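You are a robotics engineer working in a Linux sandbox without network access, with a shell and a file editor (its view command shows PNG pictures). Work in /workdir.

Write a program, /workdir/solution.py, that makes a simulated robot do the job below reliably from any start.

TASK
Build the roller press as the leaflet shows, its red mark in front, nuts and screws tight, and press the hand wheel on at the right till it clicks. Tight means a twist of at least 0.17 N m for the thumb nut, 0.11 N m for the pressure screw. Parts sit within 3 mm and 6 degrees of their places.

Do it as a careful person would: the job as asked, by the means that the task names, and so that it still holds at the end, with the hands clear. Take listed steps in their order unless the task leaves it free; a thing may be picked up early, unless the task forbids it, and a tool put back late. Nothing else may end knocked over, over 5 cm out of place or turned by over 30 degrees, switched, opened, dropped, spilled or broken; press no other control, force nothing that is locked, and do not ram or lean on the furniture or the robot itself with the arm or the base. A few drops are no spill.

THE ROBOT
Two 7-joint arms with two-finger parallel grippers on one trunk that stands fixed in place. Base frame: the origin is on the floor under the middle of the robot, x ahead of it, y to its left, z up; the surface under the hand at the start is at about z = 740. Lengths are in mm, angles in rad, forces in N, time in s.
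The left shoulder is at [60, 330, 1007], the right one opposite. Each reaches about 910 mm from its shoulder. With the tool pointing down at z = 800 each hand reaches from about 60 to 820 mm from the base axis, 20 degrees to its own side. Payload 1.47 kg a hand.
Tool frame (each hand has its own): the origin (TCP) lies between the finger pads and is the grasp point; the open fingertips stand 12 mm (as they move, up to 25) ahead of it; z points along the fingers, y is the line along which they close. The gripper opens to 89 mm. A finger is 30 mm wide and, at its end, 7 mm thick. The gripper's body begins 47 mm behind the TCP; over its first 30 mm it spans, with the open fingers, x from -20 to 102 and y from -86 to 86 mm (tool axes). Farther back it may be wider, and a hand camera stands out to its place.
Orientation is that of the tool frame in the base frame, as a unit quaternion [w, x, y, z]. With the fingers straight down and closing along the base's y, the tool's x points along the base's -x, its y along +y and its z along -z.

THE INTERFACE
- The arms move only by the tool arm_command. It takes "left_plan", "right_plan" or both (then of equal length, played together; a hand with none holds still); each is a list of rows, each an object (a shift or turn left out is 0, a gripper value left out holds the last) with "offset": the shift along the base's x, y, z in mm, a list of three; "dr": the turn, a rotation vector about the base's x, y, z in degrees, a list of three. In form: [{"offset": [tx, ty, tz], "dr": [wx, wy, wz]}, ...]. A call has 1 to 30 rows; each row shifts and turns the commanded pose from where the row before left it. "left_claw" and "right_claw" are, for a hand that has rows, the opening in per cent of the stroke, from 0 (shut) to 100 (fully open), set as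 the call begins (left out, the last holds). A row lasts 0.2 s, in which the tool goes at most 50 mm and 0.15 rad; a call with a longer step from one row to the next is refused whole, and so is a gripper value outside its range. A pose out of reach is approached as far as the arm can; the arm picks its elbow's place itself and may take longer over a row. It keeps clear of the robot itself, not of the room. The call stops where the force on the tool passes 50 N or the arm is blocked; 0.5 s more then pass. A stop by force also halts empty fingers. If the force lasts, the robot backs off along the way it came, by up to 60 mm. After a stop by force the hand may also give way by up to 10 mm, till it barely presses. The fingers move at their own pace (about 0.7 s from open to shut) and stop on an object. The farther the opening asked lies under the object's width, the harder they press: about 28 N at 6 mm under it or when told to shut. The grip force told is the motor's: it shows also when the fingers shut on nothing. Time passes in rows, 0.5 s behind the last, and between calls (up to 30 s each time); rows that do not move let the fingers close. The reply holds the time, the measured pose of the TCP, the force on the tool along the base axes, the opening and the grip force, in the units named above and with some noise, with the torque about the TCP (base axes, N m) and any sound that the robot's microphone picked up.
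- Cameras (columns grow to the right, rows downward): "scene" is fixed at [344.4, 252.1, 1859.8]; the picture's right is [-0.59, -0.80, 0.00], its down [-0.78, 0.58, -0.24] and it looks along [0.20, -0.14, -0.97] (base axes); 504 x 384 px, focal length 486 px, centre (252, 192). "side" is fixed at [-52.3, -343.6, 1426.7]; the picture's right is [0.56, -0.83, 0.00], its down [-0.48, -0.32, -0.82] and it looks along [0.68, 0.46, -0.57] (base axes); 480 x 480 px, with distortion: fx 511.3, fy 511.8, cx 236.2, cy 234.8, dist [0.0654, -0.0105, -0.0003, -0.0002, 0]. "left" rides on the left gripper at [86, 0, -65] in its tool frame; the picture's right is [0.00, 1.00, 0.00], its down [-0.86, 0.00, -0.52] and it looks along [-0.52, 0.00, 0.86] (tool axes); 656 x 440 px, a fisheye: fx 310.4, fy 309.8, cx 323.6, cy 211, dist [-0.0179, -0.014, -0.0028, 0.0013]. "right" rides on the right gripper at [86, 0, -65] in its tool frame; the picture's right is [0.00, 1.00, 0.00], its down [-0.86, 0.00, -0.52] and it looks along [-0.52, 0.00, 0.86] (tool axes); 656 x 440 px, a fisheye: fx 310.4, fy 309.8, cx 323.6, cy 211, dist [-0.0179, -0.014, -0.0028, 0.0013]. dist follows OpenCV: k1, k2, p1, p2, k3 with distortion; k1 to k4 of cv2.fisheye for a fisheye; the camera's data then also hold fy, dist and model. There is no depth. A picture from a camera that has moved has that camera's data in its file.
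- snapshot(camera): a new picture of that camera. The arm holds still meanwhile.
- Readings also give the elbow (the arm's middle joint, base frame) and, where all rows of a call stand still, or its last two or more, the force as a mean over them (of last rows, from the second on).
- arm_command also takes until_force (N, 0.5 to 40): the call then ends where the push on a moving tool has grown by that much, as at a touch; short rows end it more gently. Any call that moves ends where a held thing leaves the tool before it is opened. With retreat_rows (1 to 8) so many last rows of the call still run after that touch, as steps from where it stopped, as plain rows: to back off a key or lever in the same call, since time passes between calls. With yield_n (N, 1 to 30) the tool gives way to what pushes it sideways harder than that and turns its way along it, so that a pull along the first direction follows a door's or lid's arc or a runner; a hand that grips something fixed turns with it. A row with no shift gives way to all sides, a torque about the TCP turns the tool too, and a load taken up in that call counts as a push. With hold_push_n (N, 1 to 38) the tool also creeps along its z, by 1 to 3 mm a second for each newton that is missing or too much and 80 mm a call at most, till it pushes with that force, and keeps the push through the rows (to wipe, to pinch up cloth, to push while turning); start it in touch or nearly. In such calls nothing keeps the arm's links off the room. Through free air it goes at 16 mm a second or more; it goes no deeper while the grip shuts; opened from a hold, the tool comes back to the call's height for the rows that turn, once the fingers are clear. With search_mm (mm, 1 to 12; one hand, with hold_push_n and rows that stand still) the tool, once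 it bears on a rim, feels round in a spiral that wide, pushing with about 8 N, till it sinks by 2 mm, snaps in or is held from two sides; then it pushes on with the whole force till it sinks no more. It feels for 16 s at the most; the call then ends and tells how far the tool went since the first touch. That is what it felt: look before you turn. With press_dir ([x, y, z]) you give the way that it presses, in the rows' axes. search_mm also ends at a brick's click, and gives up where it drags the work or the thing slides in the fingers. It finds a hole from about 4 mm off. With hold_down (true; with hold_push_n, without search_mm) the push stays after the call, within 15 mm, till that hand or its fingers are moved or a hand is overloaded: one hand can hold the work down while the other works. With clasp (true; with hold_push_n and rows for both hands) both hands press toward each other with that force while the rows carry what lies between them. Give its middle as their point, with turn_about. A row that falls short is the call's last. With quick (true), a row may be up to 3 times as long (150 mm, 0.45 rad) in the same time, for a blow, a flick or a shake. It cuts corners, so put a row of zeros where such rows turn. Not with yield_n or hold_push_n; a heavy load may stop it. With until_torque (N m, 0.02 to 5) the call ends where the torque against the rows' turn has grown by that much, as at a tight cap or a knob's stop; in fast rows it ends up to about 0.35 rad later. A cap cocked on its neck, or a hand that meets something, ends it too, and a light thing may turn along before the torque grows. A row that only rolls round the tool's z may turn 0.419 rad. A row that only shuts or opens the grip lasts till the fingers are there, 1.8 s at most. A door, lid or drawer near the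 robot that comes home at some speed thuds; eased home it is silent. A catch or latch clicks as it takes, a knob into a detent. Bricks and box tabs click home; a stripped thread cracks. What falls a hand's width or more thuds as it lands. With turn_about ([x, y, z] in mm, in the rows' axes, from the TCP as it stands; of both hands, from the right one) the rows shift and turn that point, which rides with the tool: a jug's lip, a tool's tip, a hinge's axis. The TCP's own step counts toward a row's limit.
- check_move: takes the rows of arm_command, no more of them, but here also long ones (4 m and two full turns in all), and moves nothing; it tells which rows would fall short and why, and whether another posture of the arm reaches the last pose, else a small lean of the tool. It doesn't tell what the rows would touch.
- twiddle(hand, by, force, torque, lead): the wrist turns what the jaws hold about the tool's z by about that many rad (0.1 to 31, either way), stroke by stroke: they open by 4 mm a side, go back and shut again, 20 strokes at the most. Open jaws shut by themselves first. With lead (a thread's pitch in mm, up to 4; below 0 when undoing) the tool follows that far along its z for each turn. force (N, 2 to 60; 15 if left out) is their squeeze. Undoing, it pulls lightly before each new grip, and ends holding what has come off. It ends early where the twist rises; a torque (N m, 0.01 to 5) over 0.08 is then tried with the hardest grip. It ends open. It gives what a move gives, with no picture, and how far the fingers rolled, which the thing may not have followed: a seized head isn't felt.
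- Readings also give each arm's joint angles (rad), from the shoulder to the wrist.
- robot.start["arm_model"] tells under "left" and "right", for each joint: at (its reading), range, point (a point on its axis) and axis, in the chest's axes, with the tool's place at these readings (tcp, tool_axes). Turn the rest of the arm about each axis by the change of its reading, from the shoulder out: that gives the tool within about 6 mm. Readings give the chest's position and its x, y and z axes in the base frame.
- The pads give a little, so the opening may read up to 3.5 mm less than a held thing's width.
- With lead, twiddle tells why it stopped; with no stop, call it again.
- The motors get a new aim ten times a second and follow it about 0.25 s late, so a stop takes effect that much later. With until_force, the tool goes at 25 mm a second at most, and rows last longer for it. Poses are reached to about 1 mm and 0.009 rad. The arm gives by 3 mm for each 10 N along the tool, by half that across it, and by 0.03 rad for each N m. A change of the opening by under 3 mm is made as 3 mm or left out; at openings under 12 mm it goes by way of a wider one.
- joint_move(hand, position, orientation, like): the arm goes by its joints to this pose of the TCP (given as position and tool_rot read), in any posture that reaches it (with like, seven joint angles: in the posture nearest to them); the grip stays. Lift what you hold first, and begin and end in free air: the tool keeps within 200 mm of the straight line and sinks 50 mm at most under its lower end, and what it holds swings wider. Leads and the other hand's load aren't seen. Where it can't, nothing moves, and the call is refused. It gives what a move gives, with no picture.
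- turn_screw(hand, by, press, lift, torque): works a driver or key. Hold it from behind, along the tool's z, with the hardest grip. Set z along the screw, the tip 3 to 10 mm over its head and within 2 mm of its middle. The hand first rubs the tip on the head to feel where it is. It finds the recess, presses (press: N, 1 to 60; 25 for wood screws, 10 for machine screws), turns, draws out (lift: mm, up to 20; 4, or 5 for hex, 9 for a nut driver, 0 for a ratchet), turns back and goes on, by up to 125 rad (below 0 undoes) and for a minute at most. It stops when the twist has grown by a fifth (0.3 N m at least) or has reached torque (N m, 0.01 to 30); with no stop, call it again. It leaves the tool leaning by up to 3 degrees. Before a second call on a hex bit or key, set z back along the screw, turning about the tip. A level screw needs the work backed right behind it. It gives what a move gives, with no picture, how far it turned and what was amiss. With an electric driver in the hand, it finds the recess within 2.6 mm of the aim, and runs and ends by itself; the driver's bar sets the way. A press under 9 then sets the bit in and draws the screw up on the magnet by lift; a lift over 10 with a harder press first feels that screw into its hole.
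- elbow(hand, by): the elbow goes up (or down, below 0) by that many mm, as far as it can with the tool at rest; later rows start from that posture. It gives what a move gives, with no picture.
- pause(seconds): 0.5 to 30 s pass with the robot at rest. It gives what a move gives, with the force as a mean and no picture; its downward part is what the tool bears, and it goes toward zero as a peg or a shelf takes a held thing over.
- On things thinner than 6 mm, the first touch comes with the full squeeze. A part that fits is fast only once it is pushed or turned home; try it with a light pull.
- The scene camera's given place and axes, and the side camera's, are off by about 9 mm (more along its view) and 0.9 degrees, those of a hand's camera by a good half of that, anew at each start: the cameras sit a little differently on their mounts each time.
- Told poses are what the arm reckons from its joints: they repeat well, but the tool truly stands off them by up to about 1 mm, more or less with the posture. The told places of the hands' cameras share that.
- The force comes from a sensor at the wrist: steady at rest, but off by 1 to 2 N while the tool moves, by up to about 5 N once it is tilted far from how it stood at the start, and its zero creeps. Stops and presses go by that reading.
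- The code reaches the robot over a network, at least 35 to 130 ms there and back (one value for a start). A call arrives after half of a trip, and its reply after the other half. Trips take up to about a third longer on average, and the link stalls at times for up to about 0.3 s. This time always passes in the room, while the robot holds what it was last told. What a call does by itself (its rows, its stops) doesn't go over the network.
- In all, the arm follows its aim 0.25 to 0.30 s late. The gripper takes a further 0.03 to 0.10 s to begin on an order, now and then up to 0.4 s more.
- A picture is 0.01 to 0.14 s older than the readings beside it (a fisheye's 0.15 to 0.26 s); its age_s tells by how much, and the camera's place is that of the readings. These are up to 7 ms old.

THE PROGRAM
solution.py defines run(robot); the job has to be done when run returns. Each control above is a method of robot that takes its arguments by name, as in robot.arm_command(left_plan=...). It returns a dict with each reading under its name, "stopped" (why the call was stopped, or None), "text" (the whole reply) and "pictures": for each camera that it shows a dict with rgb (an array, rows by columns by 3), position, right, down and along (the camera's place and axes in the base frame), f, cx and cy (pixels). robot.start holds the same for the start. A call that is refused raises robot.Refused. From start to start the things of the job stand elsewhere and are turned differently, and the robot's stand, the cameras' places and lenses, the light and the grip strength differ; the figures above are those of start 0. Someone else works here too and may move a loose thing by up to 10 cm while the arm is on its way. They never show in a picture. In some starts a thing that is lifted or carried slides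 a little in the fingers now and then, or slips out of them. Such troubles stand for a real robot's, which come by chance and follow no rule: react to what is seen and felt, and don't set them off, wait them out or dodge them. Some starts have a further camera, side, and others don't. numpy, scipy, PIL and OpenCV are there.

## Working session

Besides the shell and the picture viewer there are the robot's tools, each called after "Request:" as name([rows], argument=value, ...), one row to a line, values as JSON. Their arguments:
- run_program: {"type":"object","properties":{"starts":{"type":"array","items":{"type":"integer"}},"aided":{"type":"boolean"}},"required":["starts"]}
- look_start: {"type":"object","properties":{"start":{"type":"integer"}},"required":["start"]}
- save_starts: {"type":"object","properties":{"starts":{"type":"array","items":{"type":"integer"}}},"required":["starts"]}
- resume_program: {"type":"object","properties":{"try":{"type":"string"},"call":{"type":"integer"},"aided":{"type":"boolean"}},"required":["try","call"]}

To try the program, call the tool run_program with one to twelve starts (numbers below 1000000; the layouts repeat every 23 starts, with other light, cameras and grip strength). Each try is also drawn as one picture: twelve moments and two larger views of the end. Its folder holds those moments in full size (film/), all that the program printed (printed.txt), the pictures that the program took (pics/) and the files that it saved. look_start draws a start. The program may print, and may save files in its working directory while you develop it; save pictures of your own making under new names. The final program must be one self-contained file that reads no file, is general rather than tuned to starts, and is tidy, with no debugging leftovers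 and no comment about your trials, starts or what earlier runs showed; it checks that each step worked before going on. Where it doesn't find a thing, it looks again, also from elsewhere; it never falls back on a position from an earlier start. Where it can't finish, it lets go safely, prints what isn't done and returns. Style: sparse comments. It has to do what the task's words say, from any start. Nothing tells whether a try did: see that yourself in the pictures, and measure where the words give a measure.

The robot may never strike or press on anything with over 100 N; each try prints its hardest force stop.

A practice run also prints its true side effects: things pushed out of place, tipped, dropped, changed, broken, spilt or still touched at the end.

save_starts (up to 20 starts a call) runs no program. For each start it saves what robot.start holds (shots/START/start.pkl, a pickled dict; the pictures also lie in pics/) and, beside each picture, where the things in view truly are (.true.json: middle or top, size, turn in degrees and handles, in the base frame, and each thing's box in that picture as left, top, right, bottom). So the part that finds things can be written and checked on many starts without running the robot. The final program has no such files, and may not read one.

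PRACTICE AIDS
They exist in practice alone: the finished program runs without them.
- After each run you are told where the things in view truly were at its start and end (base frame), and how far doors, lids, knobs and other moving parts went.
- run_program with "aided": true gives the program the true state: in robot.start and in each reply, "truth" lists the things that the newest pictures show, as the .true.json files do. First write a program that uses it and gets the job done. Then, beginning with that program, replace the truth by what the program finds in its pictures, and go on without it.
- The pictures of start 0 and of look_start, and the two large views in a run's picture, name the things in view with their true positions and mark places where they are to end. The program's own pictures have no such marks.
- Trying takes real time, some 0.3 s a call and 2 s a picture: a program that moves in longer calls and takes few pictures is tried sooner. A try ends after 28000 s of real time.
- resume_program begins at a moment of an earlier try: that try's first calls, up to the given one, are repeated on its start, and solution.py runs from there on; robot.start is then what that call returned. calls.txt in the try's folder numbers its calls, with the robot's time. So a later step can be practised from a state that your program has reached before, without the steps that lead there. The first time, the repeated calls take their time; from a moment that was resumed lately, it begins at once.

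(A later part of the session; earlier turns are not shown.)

```bash
cd /workdir && sed -n 1330,1967p solution.py
```

```text
                q = kinematics.solve(P)
                if q is not None and q[3] > 0.66:
                    break
                P = moved(P, 6 * unit((kinematics.shoulder - P[:3, 3]) * [1, 1, 0]))
            return P

        for z in np.arange(min(arm.aim[2, 3], T[2, 3], 1090), 1100, 15):
            A, B = raised(arm.aim, z), raised(T, z)
            across = between(A, B, step, yawing)
            if all(self.room(arm, P, opening) > 18 for P in [A, *across]):
                break
        if opening is not None and abs(opening - arm.width) > 2 and self.room(arm, arm.aim, opening) < 18:
            arm.move(A)
        if not arm.follow(between(arm.aim, A, 30) + [A] + across + [B] + between(B, T, 25), 1, opening):
            if arm.stopped:
                raise Trouble(f"the {arm.side} arm was stopped on its way: {arm.stopped}")
            arm.swing_to(B)
            if not arm.move(T, rest=1):
                raise Trouble(f"the {arm.side} arm did not get where it was sent")

    def park(self):
        for arm in sorted(self.arms, key=lambda a: a is not self.busy):
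            self.travel(arm, PARKED[arm.side], alone=False)
        self.busy = None

    def overview(self, aside=0):
        views = []
        for arm in self.arms:
            for (x, y), distance, yaw, lean in SURVEY[arm.side]:
                self.travel(arm, arm.viewing(np.array([x - aside, y, BOARD]), distance, yaw + aside / 2, lean), 89)
                views.append(arm.look())
        return views

    def look_around(self, point, distance=250):
        """Views of a place from up to three sides."""
        def poses(arm):
            found = {}
            for yaw, more, lean in itertools.product(range(0, 360, 20), (0, 40, 80), (10, 25)):
                T = arm.viewing(np.asarray(point), distance + more, yaw, lean)
                if yaw not in found and arm.kinematics.room(arm.kinematics.solve(T)) > 0.2 and self.room(arm, T, 89) > 22:
                    found[yaw] = T
            return found

        arm, found = max(((arm, poses(arm)) for arm in self.arms), key=lambda o: len(o[1]) + 2 * (o[0] is self.busy))
        yaws = max(itertools.combinations(found, min(3, len(found))),
                   key=lambda c: min([abs(wrap(a - b)) for a, b in itertools.combinations(c, 2)], default=0))
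        views = []
        for T in sorted((found[yaw] for yaw in yaws), key=lambda T: arm.kinematics.solve(T)[6]):
            self.travel(arm, T, 89)
            views.append(arm.look())
        return views

    def survey(self):
        """Looks over the table, learns how the cameras sit, and finds the parts."""
        for arm in self.arms[::-1]:
            arm.swing_to(PARKED[arm.side])
        self.parts, self.fixed, views, large = [], [], self.overview(), []
        area = within(*find_board(views), -4)
        for kind in (BASE, CHEEK, DRIVE, ROLLER, RUNNER):
            large += hunt(kind, kind.count, views, large, area, alone=True)
        adjust(views, large, (None, 5, 3, 3, 2))
        self.board, self.half = find_board(views)
        for margin, kind in itertools.product((-4, 40), KINDS):
            self.parts += hunt(kind, self.missing(kind), views, self.parts, within(self.board, self.half, margin))
        adjust(views, self.parts, (4, 3, 2, 2))
        for part in self.parts:
            part.pose, part.level = levelled(part), True
            settle(part, views, self.parts)
        if self.missing(BASE):
            raise Trouble("the base was not found")
        self.base = self.loose(BASE)[0]
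        face_mark(self.base, views)
        self.fixed = surroundings(self.board, self.half, views, self.parts) + find_stands(self.loose(SCREW), views, self.parts)

    def find_press(self, views, without=None):
        press = [p for p in self.press() if p is not without]
        share, count = fit(views, press, (3, 3, 0.4, 0.1, 0.1, 2), self.parts, expected=levelled(self.base))
        self.move_press(self.base.pose)
        return share, count

    def move_press(self, T):
        self.base.pose = T
        for part in self.press()[1:]:
            part.pose = T @ part.seat

    def update(self, views, sure):
        """Forgets the loose parts that the views show to be gone, and seeks all that are missing."""
        area, before = within(self.board @ shift(x=-45), self.half, (65, 160)), self.base.pose
        share, count = self.find_press(views)
        if count < 400 or share < 0.4:
            self.move_press(before)
        if count >= 400 and share < 0.4:
            for base in hunt(BASE, 1, views, self.others(*self.press()), area):
                face_mark(base, views)
                self.move_press(base.pose)
                if self.find_press(views)[0] < share + 0.1:
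                    self.move_press(before)
        for part in self.others(*self.press()):
            trial = Part(part.kind, part.pose)
            share, count = fit(views, [trial], LEVEL, self.others(part), (4, 3, 2, 2))
            if count > 3 * part.shape.radius:
                if share * min(1, 0.2 + 1.3 * colour_share(views, trial, self.others(part))) < 0.3:
                    self.parts.remove(part)
                elif share > 0.55:
                    part.pose = trial.pose
        on_board, on_press = within(self.board, self.half), within(self.base.pose, (95, 85), 10)
        levels = [(BOARD, on_board), (TABLE, area & ~on_board), (BOARD + 14, on_press), (BOARD + 63.6, on_press)]
        for kind in KINDS[1:]:
            found = [p for level, cells in levels for p in hunt(kind, self.missing(kind), views, self.parts, cells, level=level)]
            for part in sorted(found, key=lambda p: -p.quality):
                refuted = any(p.kind is kind and dist(p.centre, part.centre) < 15 and p.quality > part.quality - 0.1 for p in self.mirages)
                if self.missing(kind) and part.quality > sure and not refuted and not any(overlap(part, p) for p in self.parts):
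                    self.parts.append(part)

    def search(self, kind):
        """Looks over the whole table for a part that is missing."""
        for aside in (0, 50, -30):
            self.update(self.overview(aside), 0.4)
            if self.loose(kind):
                return
        raise Trouble(f"no {kind.name} was found")


# ---------------------------------------------------------------- the work

def backed(T, by):
    return T @ shift(z=-by)


class Job(Bench):
    """Handles the parts. Each step raises Trouble where a check fails, and is then begun anew."""

    def __init__(self, robot):
        super().__init__(robot)
        self.placed, self.vacated, self.shunned, self.doubts = {}, [], [], []

    def persist(self, action, *arguments):
        trouble = None
        for _ in range(8):
            try:
                if trouble and self.base:
                    self.recover(trouble)
                return action(*arguments)
            except Trouble as new:
                print(f"Looking again, as {new}.")
                if new.lost in self.parts:
                    self.parts.remove(new.lost)
                trouble = new
        raise trouble

    def recover(self, trouble):
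        """Frees the hands and takes a new look at the place of the trouble."""
        where = trouble.lost.centre if trouble.lost else (self.busy or self.arms[0]).pose[:3, 3]
        self.free_hands()
        self.update(self.look_around([*where[:2], BOARD + 20]), 0.5)

    def free_hands(self):
        for arm in sorted(self.arms, key=lambda a: a is not self.busy):
            arm.aim = arm.pose
            arm.follow([], 4)
            arm.ease()
            if arm.held:
                self.put_down(arm, arm.taken_from)
            elif self.room(arm, arm.pose) < 10:
                arm.move(backed(arm.aim, 25), 10)

    def withdraw(self):
        """Lets go of what is held, where it came from or else on what lies under it, and brings both hands clear."""
        for arm in self.arms:
            with contextlib.suppress(Trouble):
                self.free_hands()
            with contextlib.suppress(Trouble):
                if arm.held:
                    arm.advance(-Z, arm.held.centre[2] - TABLE, 8, 4)
                    self.release(arm)
        with contextlib.suppress(Trouble):
            self.park()

    # ------------------------------------------------------------ taking and putting down

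    def take(self, plan):
        part, arm = plan.part, plan.arm
        self.shunned.append(part.pose @ plan.take)
        self.travel(arm, moved(backed(part.pose @ plan.take, 25), 15 * Z), plan.opening)
        view, spread = arm.look(), (4, 4, 0.3, 0.1, 0.1, 5)
        share = follow_up(view, [part], spread, self.parts, 24)
        if part.kind is NUT:
            other = Part(NUT, part.pose @ over(14))
            if follow_up(view, [other], spread, self.others(part), 24) > max(share + 0.04, 0.45):
                part.pose = other.pose
                raise Trouble("a thumb nut lies the other way round")
        if share < 0.4:
            if share < 0.3 and part.quality < 0.6:
                self.mirages.append(part)
            raise Trouble(f"the {part.kind.name} is not where it was", part)
        T = part.pose @ plan.take
        arm.move(backed(T, 25))
        if arm.advance(T[:3, 2], (T - arm.pose)[:3, 3] @ T[:3, 2], 5, 8) > 2.5:
            raise Trouble(f"the fingers met something at the {part.kind.name}", part)
        arm.grip(max(plan.width - 8, 0))
        if not -4 < arm.width - plan.width < 2:
            arm.grip(plan.opening)
            raise Trouble(f"the fingers did not close on the {part.kind.name}", part)
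        self.shunned.pop()
        if part.kind in (CHEEK, BEARING, NUT) and abs(apply(part.pose, part.shape.corners)[:, 2].min() - BOARD) < 2 and part.level:
            self.vacated.append(part.centre[:2])
        off = (inv(T) @ arm.pose)[:3, 3] * [1, 0, 1]
        arm.held, arm.hold, arm.held_width, arm.taken_from = part, inv(plan.take @ shift(*off)), arm.width, part.pose
        if not arm.shift(25 * Z, 8) and arm.stopped:
            raise Trouble(f"the {part.kind.name} was not lifted: {arm.stopped}")

    def find_held(self, arm, view):
        """Sees how the part sits in the fingers, where it may have slid or swung."""
        part, others, first = arm.held, self.others(arm.held), arm.held.pose
        best, seen = fit([view], [part], (0.4, 0.15, 0.2, 0.5, 0.7, 0.5), others, (5, 3, 2, 2), axes=arm.pose)
        if best < 0.7:
            best += 0.1
            pads = arm.pose @ shift(z=finger_reach(arm.width) - 10)
            for down, degrees in itertools.product((0, 3, 6, 10), (0, -6, 6, -14, 14, -25, 25)):
                trial = Part(part.kind, moved(pads @ turn(Y, degrees) @ inv(pads) @ first, -down * Z))
                share, count = fit([view], [trial], (1.5, 0.15, 1.5, 0.5, 4, 0.5), others, (6, 4, 3, 2), axes=arm.pose)
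                score = share * min(1, 1.2 * count / max(seen, 1)) - 0.003 * down - 0.001 * abs(degrees)
                if score > best:
                    best, part.pose = score, trial.pose
        arm.hold = inv(arm.pose) @ part.pose

    def put_down(self, arm, T):
        part = arm.held
        self.travel(arm, moved(T @ inv(arm.hold), 30 * Z))
        self.find_held(arm, arm.look())
        arm.place(moved(nearest_likeness(part.kind, T, part.pose) @ inv(arm.hold), 16 * Z))
        arm.advance(-Z, 22, 2.5, 4)
        self.release(arm)
        part.pose = pose([*part.pose[:2, 3], T[2, 3]], part.pose)

    def release(self, arm):
        arm.ease()
        arm.held = None
        arm.grip(arm.held_width + 7)
        arm.move(backed(arm.aim, 28), 10, rest=1)

    def goal_of(self, step):
        return Goal(self.base.pose @ step.unfastened, step.entry - step.fasten, step.drop, self.base.pose[:3, :3] @ step.way, step.lean)

    def resting_places(self, part, near, shy_of=()):
        """Ways for a part to lie on free spots of the board, the nearest spots first."""
        kind, others = part.kind, self.others(part)
        spots = [s for s in self.vacated if clearance(STAND.shape, shift(*s, BOARD + 35), others) > 20]
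        for spot, rest in itertools.product(sorted(spots, key=lambda s: dist(s, near))[:4], kind.rests[kind in IN_A_STAND:]):
            for yaw in np.arange(0, kind.period(rest), 45):
                there = Part(kind, lying(kind, rest, spot, yaw))
                if clearance(kind.shape, there.pose, others) > 10 and clearance(kind.shape, there.pose, shy_of) > 29:
                    yield there

    def plan_relay(self, parts, goal, shy_of=()):
        """How to put one of the parts down anew: so that it can be taken to its goal, or tipped nearer to that, or just elsewhere."""
        best, least = None, np.inf
        for anyhow, part in itertools.product((False, True), parts):
            if anyhow and least < 40:
                break
            planner = Planner(part, self.arms, self.parts + self.fixed, self.shunned, anyhow)
            for there in self.resting_places(part, (part.centre + goal.pose[:3, 3])[:2] / 2, shy_of):
                plan = least > 6 and planner.to(Goal(there.pose, drop=14), min(16, least))
                if plan:
                    onward = Planner(there, self.arms, planner.others).to(goal, min(10, least - plan.cost))
                    left = tipping(there, goal)
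                    detour = 20 if left < tipping(part, goal) - 30 else 50 if dist(there.centre, part.centre) > 30 else np.inf
                    cost = plan.cost + (onward.cost if onward else detour + left / 10)
                    best, least = (plan, cost) if cost < least else (best, least)
        return best

    def relay(self, parts, goal):
        """Puts one of the parts down anew, or else moves a loose part that is in their way."""
        plan = self.plan_relay(parts, goal)
        gaps = {p: clearance(p.shape, p.pose, parts, 60) for p in self.others(*parts) if p.loose}
        for other in sorted(gaps, key=gaps.get):
            if not plan and gaps[other] < 60:
                step = [s for s in STEPS if s.kind is other.kind][-1]
                plan = self.plan_relay([other], self.goal_of(step), parts)
        if not plan:
            raise Trouble(f"no way was found to take the {parts[0].kind.name}")
        self.take(plan)
        self.put_down(plan.arm, plan.leave @ inv(plan.take))
        self.update(self.look_around(plan.part.centre), 0.5)

    # ------------------------------------------------------------ fitting parts in

    def sight(self, arm, seat):
        """Looks at the held part and at the press, and gives the tool's pose with the part in its seat."""
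        view = arm.look()
        self.find_held(arm, view)
        before = self.base.pose
        share, count = self.find_press([view])
        if share < 0.35 and count > 300:
            self.move_press(before)
            raise Trouble("the press is not where it was")
        return nearest_likeness(arm.held.kind, self.base.pose @ seat, arm.held.pose) @ inv(arm.hold)
< truncated lines 298-346 >
...short_of(arm.held, seat, -Z) < 1.4 and dist(arm.pose[:2, 3], over[:2, 3]) < 4:
                return self.release(arm)
            arm.shift((over - arm.pose)[2, 3] * Z, 4, rest=1)
        raise Trouble("the thumb nut did not go on")

    def insert(self, plan, seat, goal):
        arm, part, way = plan.arm, plan.arm.held, goal.way
        T = moved(plan.leave, -way * (goal.entry + 12))
        self.travel(arm, moved(T, Z * max(BOARD + 138 - apply(T @ arm.hold, part.shape.corners)[:, 2].min(), 0)))
        T = self.sight(arm, seat)
        hand = hand_shape(round(arm.width))
        if clearance(hand, moved(T, -way * plan.drop), self.others(part)) < -1 or reach_cost(arm, T, -way * goal.entry) == np.inf:
            raise Trouble(f"the {part.kind.name} has slid too far in the fingers")
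        arm.move(moved(T, -way * (goal.entry + 12)), 20, rest=1)
        if part.kind is NUT:
            return self.thread_on(arm, seat)
        for _ in range(3):
            self.enter(arm, seat, goal, np.clip(goal.entry - 4, 2.5, 7))
            if self.short_of(part, seat, way) > max(plan.drop, 3) + 1:
                arm.advance(way, self.short_of(part, seat, way) - max(plan.drop, 3), 5, 8, yield_n=3)
            if not plan.drop:
                arm.advance(way, 6, 1.5, 5)
            arm.aim = arm.pose
            short = self.short_of(part, seat, way)
            if short < plan.drop + 2.2:
                return self.release(arm)
            arm.shift(-way * (goal.entry + 6 - short), 8, rest=1)
        raise Trouble(f"the {part.kind.name} did not go home")

    def inspect(self, part, views):
        """How a part in the press is seen to stand, and how well."""
        found = []
        for along, lift in [(0, z) for z in (0, 5, 10, 15, 20)] + [(-3, 0), (3, 0)] * (part.kind is BED):
            trial = Part(part.kind, moved(part.pose @ shift(along), lift * Z))
            share, _ = fit(views, [trial], (1, 1, 1, 1.5, 1.5, 1.5), self.others(part), (5, 3, 2, 2))
            found.append((share - 0.1 * (lift > 0), trial))
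        return max(found, key=lambda f: f[0])

    def confirm(self, arm, part):
        """Makes sure by sight that a part has come to rest in its seat."""
        for look in (lambda: [arm.look()], lambda: self.look_around(part.centre, 190)):
            views = look()
            self.find_press(views, without=part)
            share, seen = self.inspect(part, views)
            off = (seen.centre - part.centre) @ self.base.pose[:3, :3] * [0.4 if part.kind is BED else 1, 1, 1]
            if share > 0.3 and np.linalg.norm(off) < 2.5:
                return
        part.seat, part.pose, part.level = None, seen.pose, False
        raise Trouble(f"the {part.kind.name} is not in its seat", part if share < 0.3 else None)

    def fit_in(self, step):
        seat = step.unfastened
        for _ in range(7):
            if not self.loose(step.kind):
                self.search(step.kind)
            goal = self.goal_of(step)
            parts = [p for p in self.loose(step.kind) if np.all(abs(apply(inv(self.base.pose), p.centre)[:2]) < (95, 85))]
            parts, plan = parts or self.loose(step.kind), None
            for part in parts:
                plan = Planner(part, self.arms, self.parts + self.fixed, self.shunned).to(goal, plan.cost if plan else 10) or plan
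            if plan:
                part = plan.part
                self.take(plan)
                self.insert(plan, seat, goal)
                part.seat, part.pose = seat, self.base.pose @ seat
                self.confirm(plan.arm, part)
                self.placed[step] = part
                return
            self.relay(parts, goal)
        raise Trouble(f"the {step.kind.name} could not be laid the right way")

    # ------------------------------------------------------------ the base

    def drag(self, stud, way, length, turning):
        """Pinches a stud, raises it a little and draws it along; the base follows, and turns by about so many degrees."""
        def at(side):
            return self.base.pose @ shift(*stud, 102) @ turn(Z, np.degrees(np.arctan2(way[1], way[0])) + side) @ DOWN

        by = self.base.pose[:3, :2] @ way * length
        arm, side = min(itertools.product(self.arms, (90, 270)), key=lambda o: (
            reach_cost(o[0], moved(at(o[1]), 60 * Z), by) + (o[0] is not self.busy) + abs(o[0].yawing_to(at(o[1])) or 0) / 400))
        self.travel(arm, moved(at(side), 66 * Z), 26)
        if follow_up(arm.look(), [self.base], (4, 4, 0.3, 0.1, 0.1, 3), self.parts, 24) < 0.4:
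            raise Trouble("the base is not where it was")
        arm.move(moved(at(side), 54 * Z))
        if arm.advance(-Z, 54, 5, 8) > 3:
            raise Trouble("the fingers met a stud")
        arm.grip(0)
        start = arm.pose[:3, 3]
        arm.shift(7 * Z, 4, rest=1)
        for _ in range(3):
            left = length - (arm.pose[:3, 3] - start) @ unit(by)
            if left < 1.5 or np.linalg.norm(arm.force[:2]) > 15 or not arm.shift(left * unit(by), 5, until_force=20) and arm.stopped:
                break
        arm.advance(-Z, arm.pose[2, 3] - start[2] + 2, 3, 8)
        stuck = dist(arm.pose[:2, 3], start[:2]) < length / 3
        arm.ease()
        arm.grip(26)
        pivot = shift(*arm.pose[:2, 3])
        dragged = moved(self.base.pose, (arm.pose[:3, 3] - start) * [1, 1, 0])
        arm.shift(66 * Z, 20, rest=1)
        view = arm.look()
        trials = [Part(BASE, pivot @ turn(Z, turning + a) @ inv(pivot) @ dragged) for a in (0, -2, 2, -4, 4, -7, 7, -10, 10)]
        self.base.pose = max(trials, key=lambda p: fit([view], [p], (2, 2, 0.3, 0.1, 0.1, 2), self.others(self.base))[0]).pose
        if stuck:
            raise Trouble("the base did not slide")

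    def square_base(self):
        """Slides the base to a good place on the board, with its mark in front."""
        for strokes_done in range(30):
            others = self.others(self.base)
            goal = min((self.board @ shift(x, y) for x in range(-80, 81, 20) for y in range(-20, 21, 10)),
                       key=lambda T: place_cost(T, self.arms, others) + dist(T, self.board) / 60)
            if abs(wrap(yaw_of(self.base.pose) - yaw_of(goal))) < 3 and (
                    place_cost(self.base.pose, self.arms, others) < place_cost(goal, self.arms, others) + 2):
                if strokes_done:
                    self.update(self.look_around(self.base.pose[:3, 3], 290), 0.5)
                return
            on_board = inv(self.board) @ self.base.pose
            foot = max(apply(on_board, FEET), key=lambda f: abs(f[0]))
            if abs(foot[0]) > self.half[0] + 2:
                stud = max(STUDS, key=lambda s: apply(on_board, [*s, 0]) @ (foot - on_board[:3, 3]))
                self.drag(stud, -np.sign(foot[0]) * on_board[0, :2], abs(foot[0]) - self.half[0] + 16, 0)
            else:
                self.drag(*next_stroke(self.base, goal, others, self.board, self.half, self.arms))
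        raise Trouble("the base did not turn")

    # ------------------------------------------------------------ bed, nuts, screws and wheel

    def straddle(self, part, point, yaws):
        """Sets open fingers upright round a head or handle in the press, with the TCP at a point of that part."""
        def at(yaw):
            return self.base.pose @ shift(*apply(part.seat, point)) @ turn(Z, yaw) @ DOWN

        def cost(arm, yaw):
            q = arm.kinematics.solve(moved(at(yaw), 30 * Z))
            return np.inf if arm.kinematics.room(q) < 0.08 else abs(q[6]) / 4 + 10 * max(1 - q[3], 0) + 0.5 * (arm is not self.busy)

        arm, yaw = min(itertools.product(self.arms, yaws), key=lambda o: cost(*o))
        self.travel(arm, moved(at(yaw), 30 * Z), part.kind.pinches[0][2] + 12)
        self.find_press([arm.look()], without=part)
        arm.place(moved(at(yaw), 16 * Z))
        if arm.advance(-Z, (arm.pose - at(yaw))[2, 3], 4, 6) > 2:
            raise Trouble(f"the fingers met something at the {part.kind.name}")
        return arm

    def centre_bed(self, step):
        """Rolls the bed to the middle of its travel by shutting the fingers round its front handle."""
        bed = self.placed[step]
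        for _ in range(4):
            view = self.busy.look()
            self.find_press([view], without=bed)
            share, seen = self.inspect(bed, [view])
            if share > 0.5 and abs((seen.centre - bed.centre) @ self.base.pose[:3, 0]) < 1.2:
                return
            arm = self.straddle(bed, (-86, 0, 36), (90, 270))
            arm.grip(4)
            arm.grip(24)
            arm.shift(30 * Z, 10, rest=1)
        self.doubts.append("the sliding bed does not look centred")

    def screw_down(self, step):
        if self.placed[step] not in self.parts:
            self.fit_in(step)
        part = self.placed[step]
        arm = self.straddle(part, (28 if step.kind is NUT else 66) * Z, range(0, 360, 30))
        lowest = arm.pose[2, 3] - (part.seat - step.seat)[2, 3] - (1.8 if step.kind is NUT else 4)
        for _ in range(6):
            arm.twiddle(float(np.clip(2 * np.pi * (arm.pose[2, 3] - lowest), 1, 31)), lead=1, torque=0.25, force=30)
            firm = "twist" in (arm.stopped or "")
            if firm or arm.width < 10 or arm.pose[2, 3] < lowest + 0.5:
                break
        missed = arm.width < 10
        arm.ease()
        arm.shift(30 * Z, 10, rest=1, opening=35 if missed else None)
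        part.seat, view = step.seat, arm.look()
        self.find_press([view], without=part)
        share, seen = self.inspect(part, [view])
        if share < 0.25:
            raise Trouble(f"the {part.kind.name} is gone from its place", part)
        high = seen.centre[2] - part.centre[2]
        if high > 3:
            part.seat = moved(step.seat, min(high, step.fasten) * Z)
        if high > 3 or missed or step.kind is SCREW and not firm:
            raise Trouble(f"the {part.kind.name} is not screwed down")

    def wring(self, step):
        """Tightens a nut further, with the fingertips pressing the bridge down, until it bears the twist asked for."""
        arm = self.straddle(self.placed[step], 27.5 * Z, (120, 300))
        top, borne = arm.pose, 0
        for pushing in (True, True, False) * 3:
            arm.move(top)
            arm.follow([], 2)
            idle, twists = arm.moment[2], []
            arm.grip(0)
            if pushing:
                arm.follow([top @ turn(Z, a) for a in range(3, 61, 3)], hold_push_n=7)
                arm.ease()
            else:
                for _ in range(6):
                    arm.follow([arm.aim @ turn(Z, 2), arm.aim @ turn(Z, 4)])
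                    twists.append(arm.moment[2] - idle)
                borne = max(borne, np.mean(sorted(twists)[-2:]))
            arm.grip(34)
            if borne > 0.23:
                break
        arm.shift(30 * Z, 10, rest=1)
        print(f"A thumb nut bears a twist of {borne:.2f} N m.")
        if borne < 0.17:
            self.doubts.append("the fingers slip on a thumb nut below the twist asked for")

    def touch(self, arm, point, way):
        """Brings shut fingertips, from above and outside, against a point of an upright face of the press."""
        def at(lean, side):
            z = -Z * np.cos(np.radians(lean)) + way * np.sin(np.radians(lean))
            x = side * unit(np.cross(way, Z))
            R = np.array([x, np.cross(z, x), z]).T
            return pose(apply(self.base.pose, point) - R @ [0, 7 * np.sign(R[:, 1] @ way), finger_reach(0)], R)

        def cost(lean, side):
            gap = clearance(hand_shape(0), moved(at(lean, side), -4 * way), self.parts + self.fixed)
            return reach_cost(arm, at(lean, side), 60 * Z - 20 * way) + abs(lean - 55) / 20 + 2 * max(3 - gap, 0)

        how = min(itertools.product((45, 50, 55, 60, 65), (1, -1)), key=lambda o: cost(*o))
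        self.travel(arm, moved(at(*how), -25 * way), 0, alone=False)
        self.find_press([arm.look()])
        arm.place(moved(at(*how), -8 * way))
        if arm.advance(way, 22, 1.5, 3) < 1:
            raise Trouble("the fingertips did not meet the shaft's end")

    def press_wheel(self):
        """Squeezes wheel and shaft between both hands until the wheel snaps on."""
        (left, right), way = self.arms, self.base.pose[:3, 1]
        self.touch(right, (0, -108.5, SHAFT), way)
        self.touch(left, (0, 77, SHAFT), -way)
        heard = False
        for force in (12, 20, 26, 32, 38, 38):
            reply = left.call("arm_command", left_plan=[{}] * 8, right_plan=[{}] * 8, clasp=True, hold_push_n=force)
            for arm in self.arms:
                arm.read(reply)
            heard = any(word in reply["text"] for word in ("snap", "click"))
            if heard:
                break
        for arm in (right, left):
            arm.ease()
        left.shift(25 * way, 10)
        right.shift(1.8 * way, rest=1)
        right.shift(-25 * way, 10)
        self.park()
        if not heard:
            raise Trouble("the wheel did not click")
        self.placed[HAND_WHEEL].seat = HAND_WHEEL.seat

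    # ------------------------------------------------------------ the whole job

    def check(self):
        views = self.look_around(apply(self.base.pose, 70 * Z), 260)
        self.find_press(views)
        for part in self.press()[1:]:
            if agreement(views, [part], self.parts)[1] > 80:
                share, seen = self.inspect(part, views)
                if share < 0.3 or dist(seen.centre, part.centre) > 3:
                    self.doubts.append(f"a {part.kind.name} does not look seated")

    def tasks(self):
        tasks = [("find the parts", self.survey), ("square the base", self.square_base)]
        for step in STEPS:
            tasks.append((f"fit a {step.kind.name}", self.fit_in, step))
            if step.kind is BED:
                tasks.append(("centre the sliding bed", self.centre_bed, step))
            if step in NUTS + SCREWS:
                tasks.append((f"screw a {step.kind.name} down", self.screw_down, step))
            if step is NUTS[-1]:
                tasks += [("tighten a thumb nut", self.wring, nut) for nut in NUTS]
            if step is SCREWS[-1]:
                tasks += [("tighten a pressure screw", self.screw_down, screw) for screw in SCREWS[::-1]]
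        return tasks + [("press the hand wheel on", self.press_wheel), ("check the press", self.check)]


def run(robot):
    job = Job(robot)
    tasks = job.tasks()
    try:
        while tasks:
            job.persist(*tasks[0][1:])
            del tasks[0]
    except Exception as error:
        print(f"Giving up, as {error}. Not done: {', '.join(dict.fromkeys(task[0] for task in tasks))}.")
    job.withdraw()
    for doubt in job.doubts:
        print(f"In doubt: {doubt}.")
    if not tasks and not job.doubts:
        print("The press is built: nuts and screws were turned till they held, and the wheel clicked.")
```

```bash
cd /workdir && cp solution.py dev/final_v2.py && mkdir -p dev/bak43 && cp dev/p[1-9]_*.py dev/f_run.py dev/bak43/
```

```text
(no output)
```

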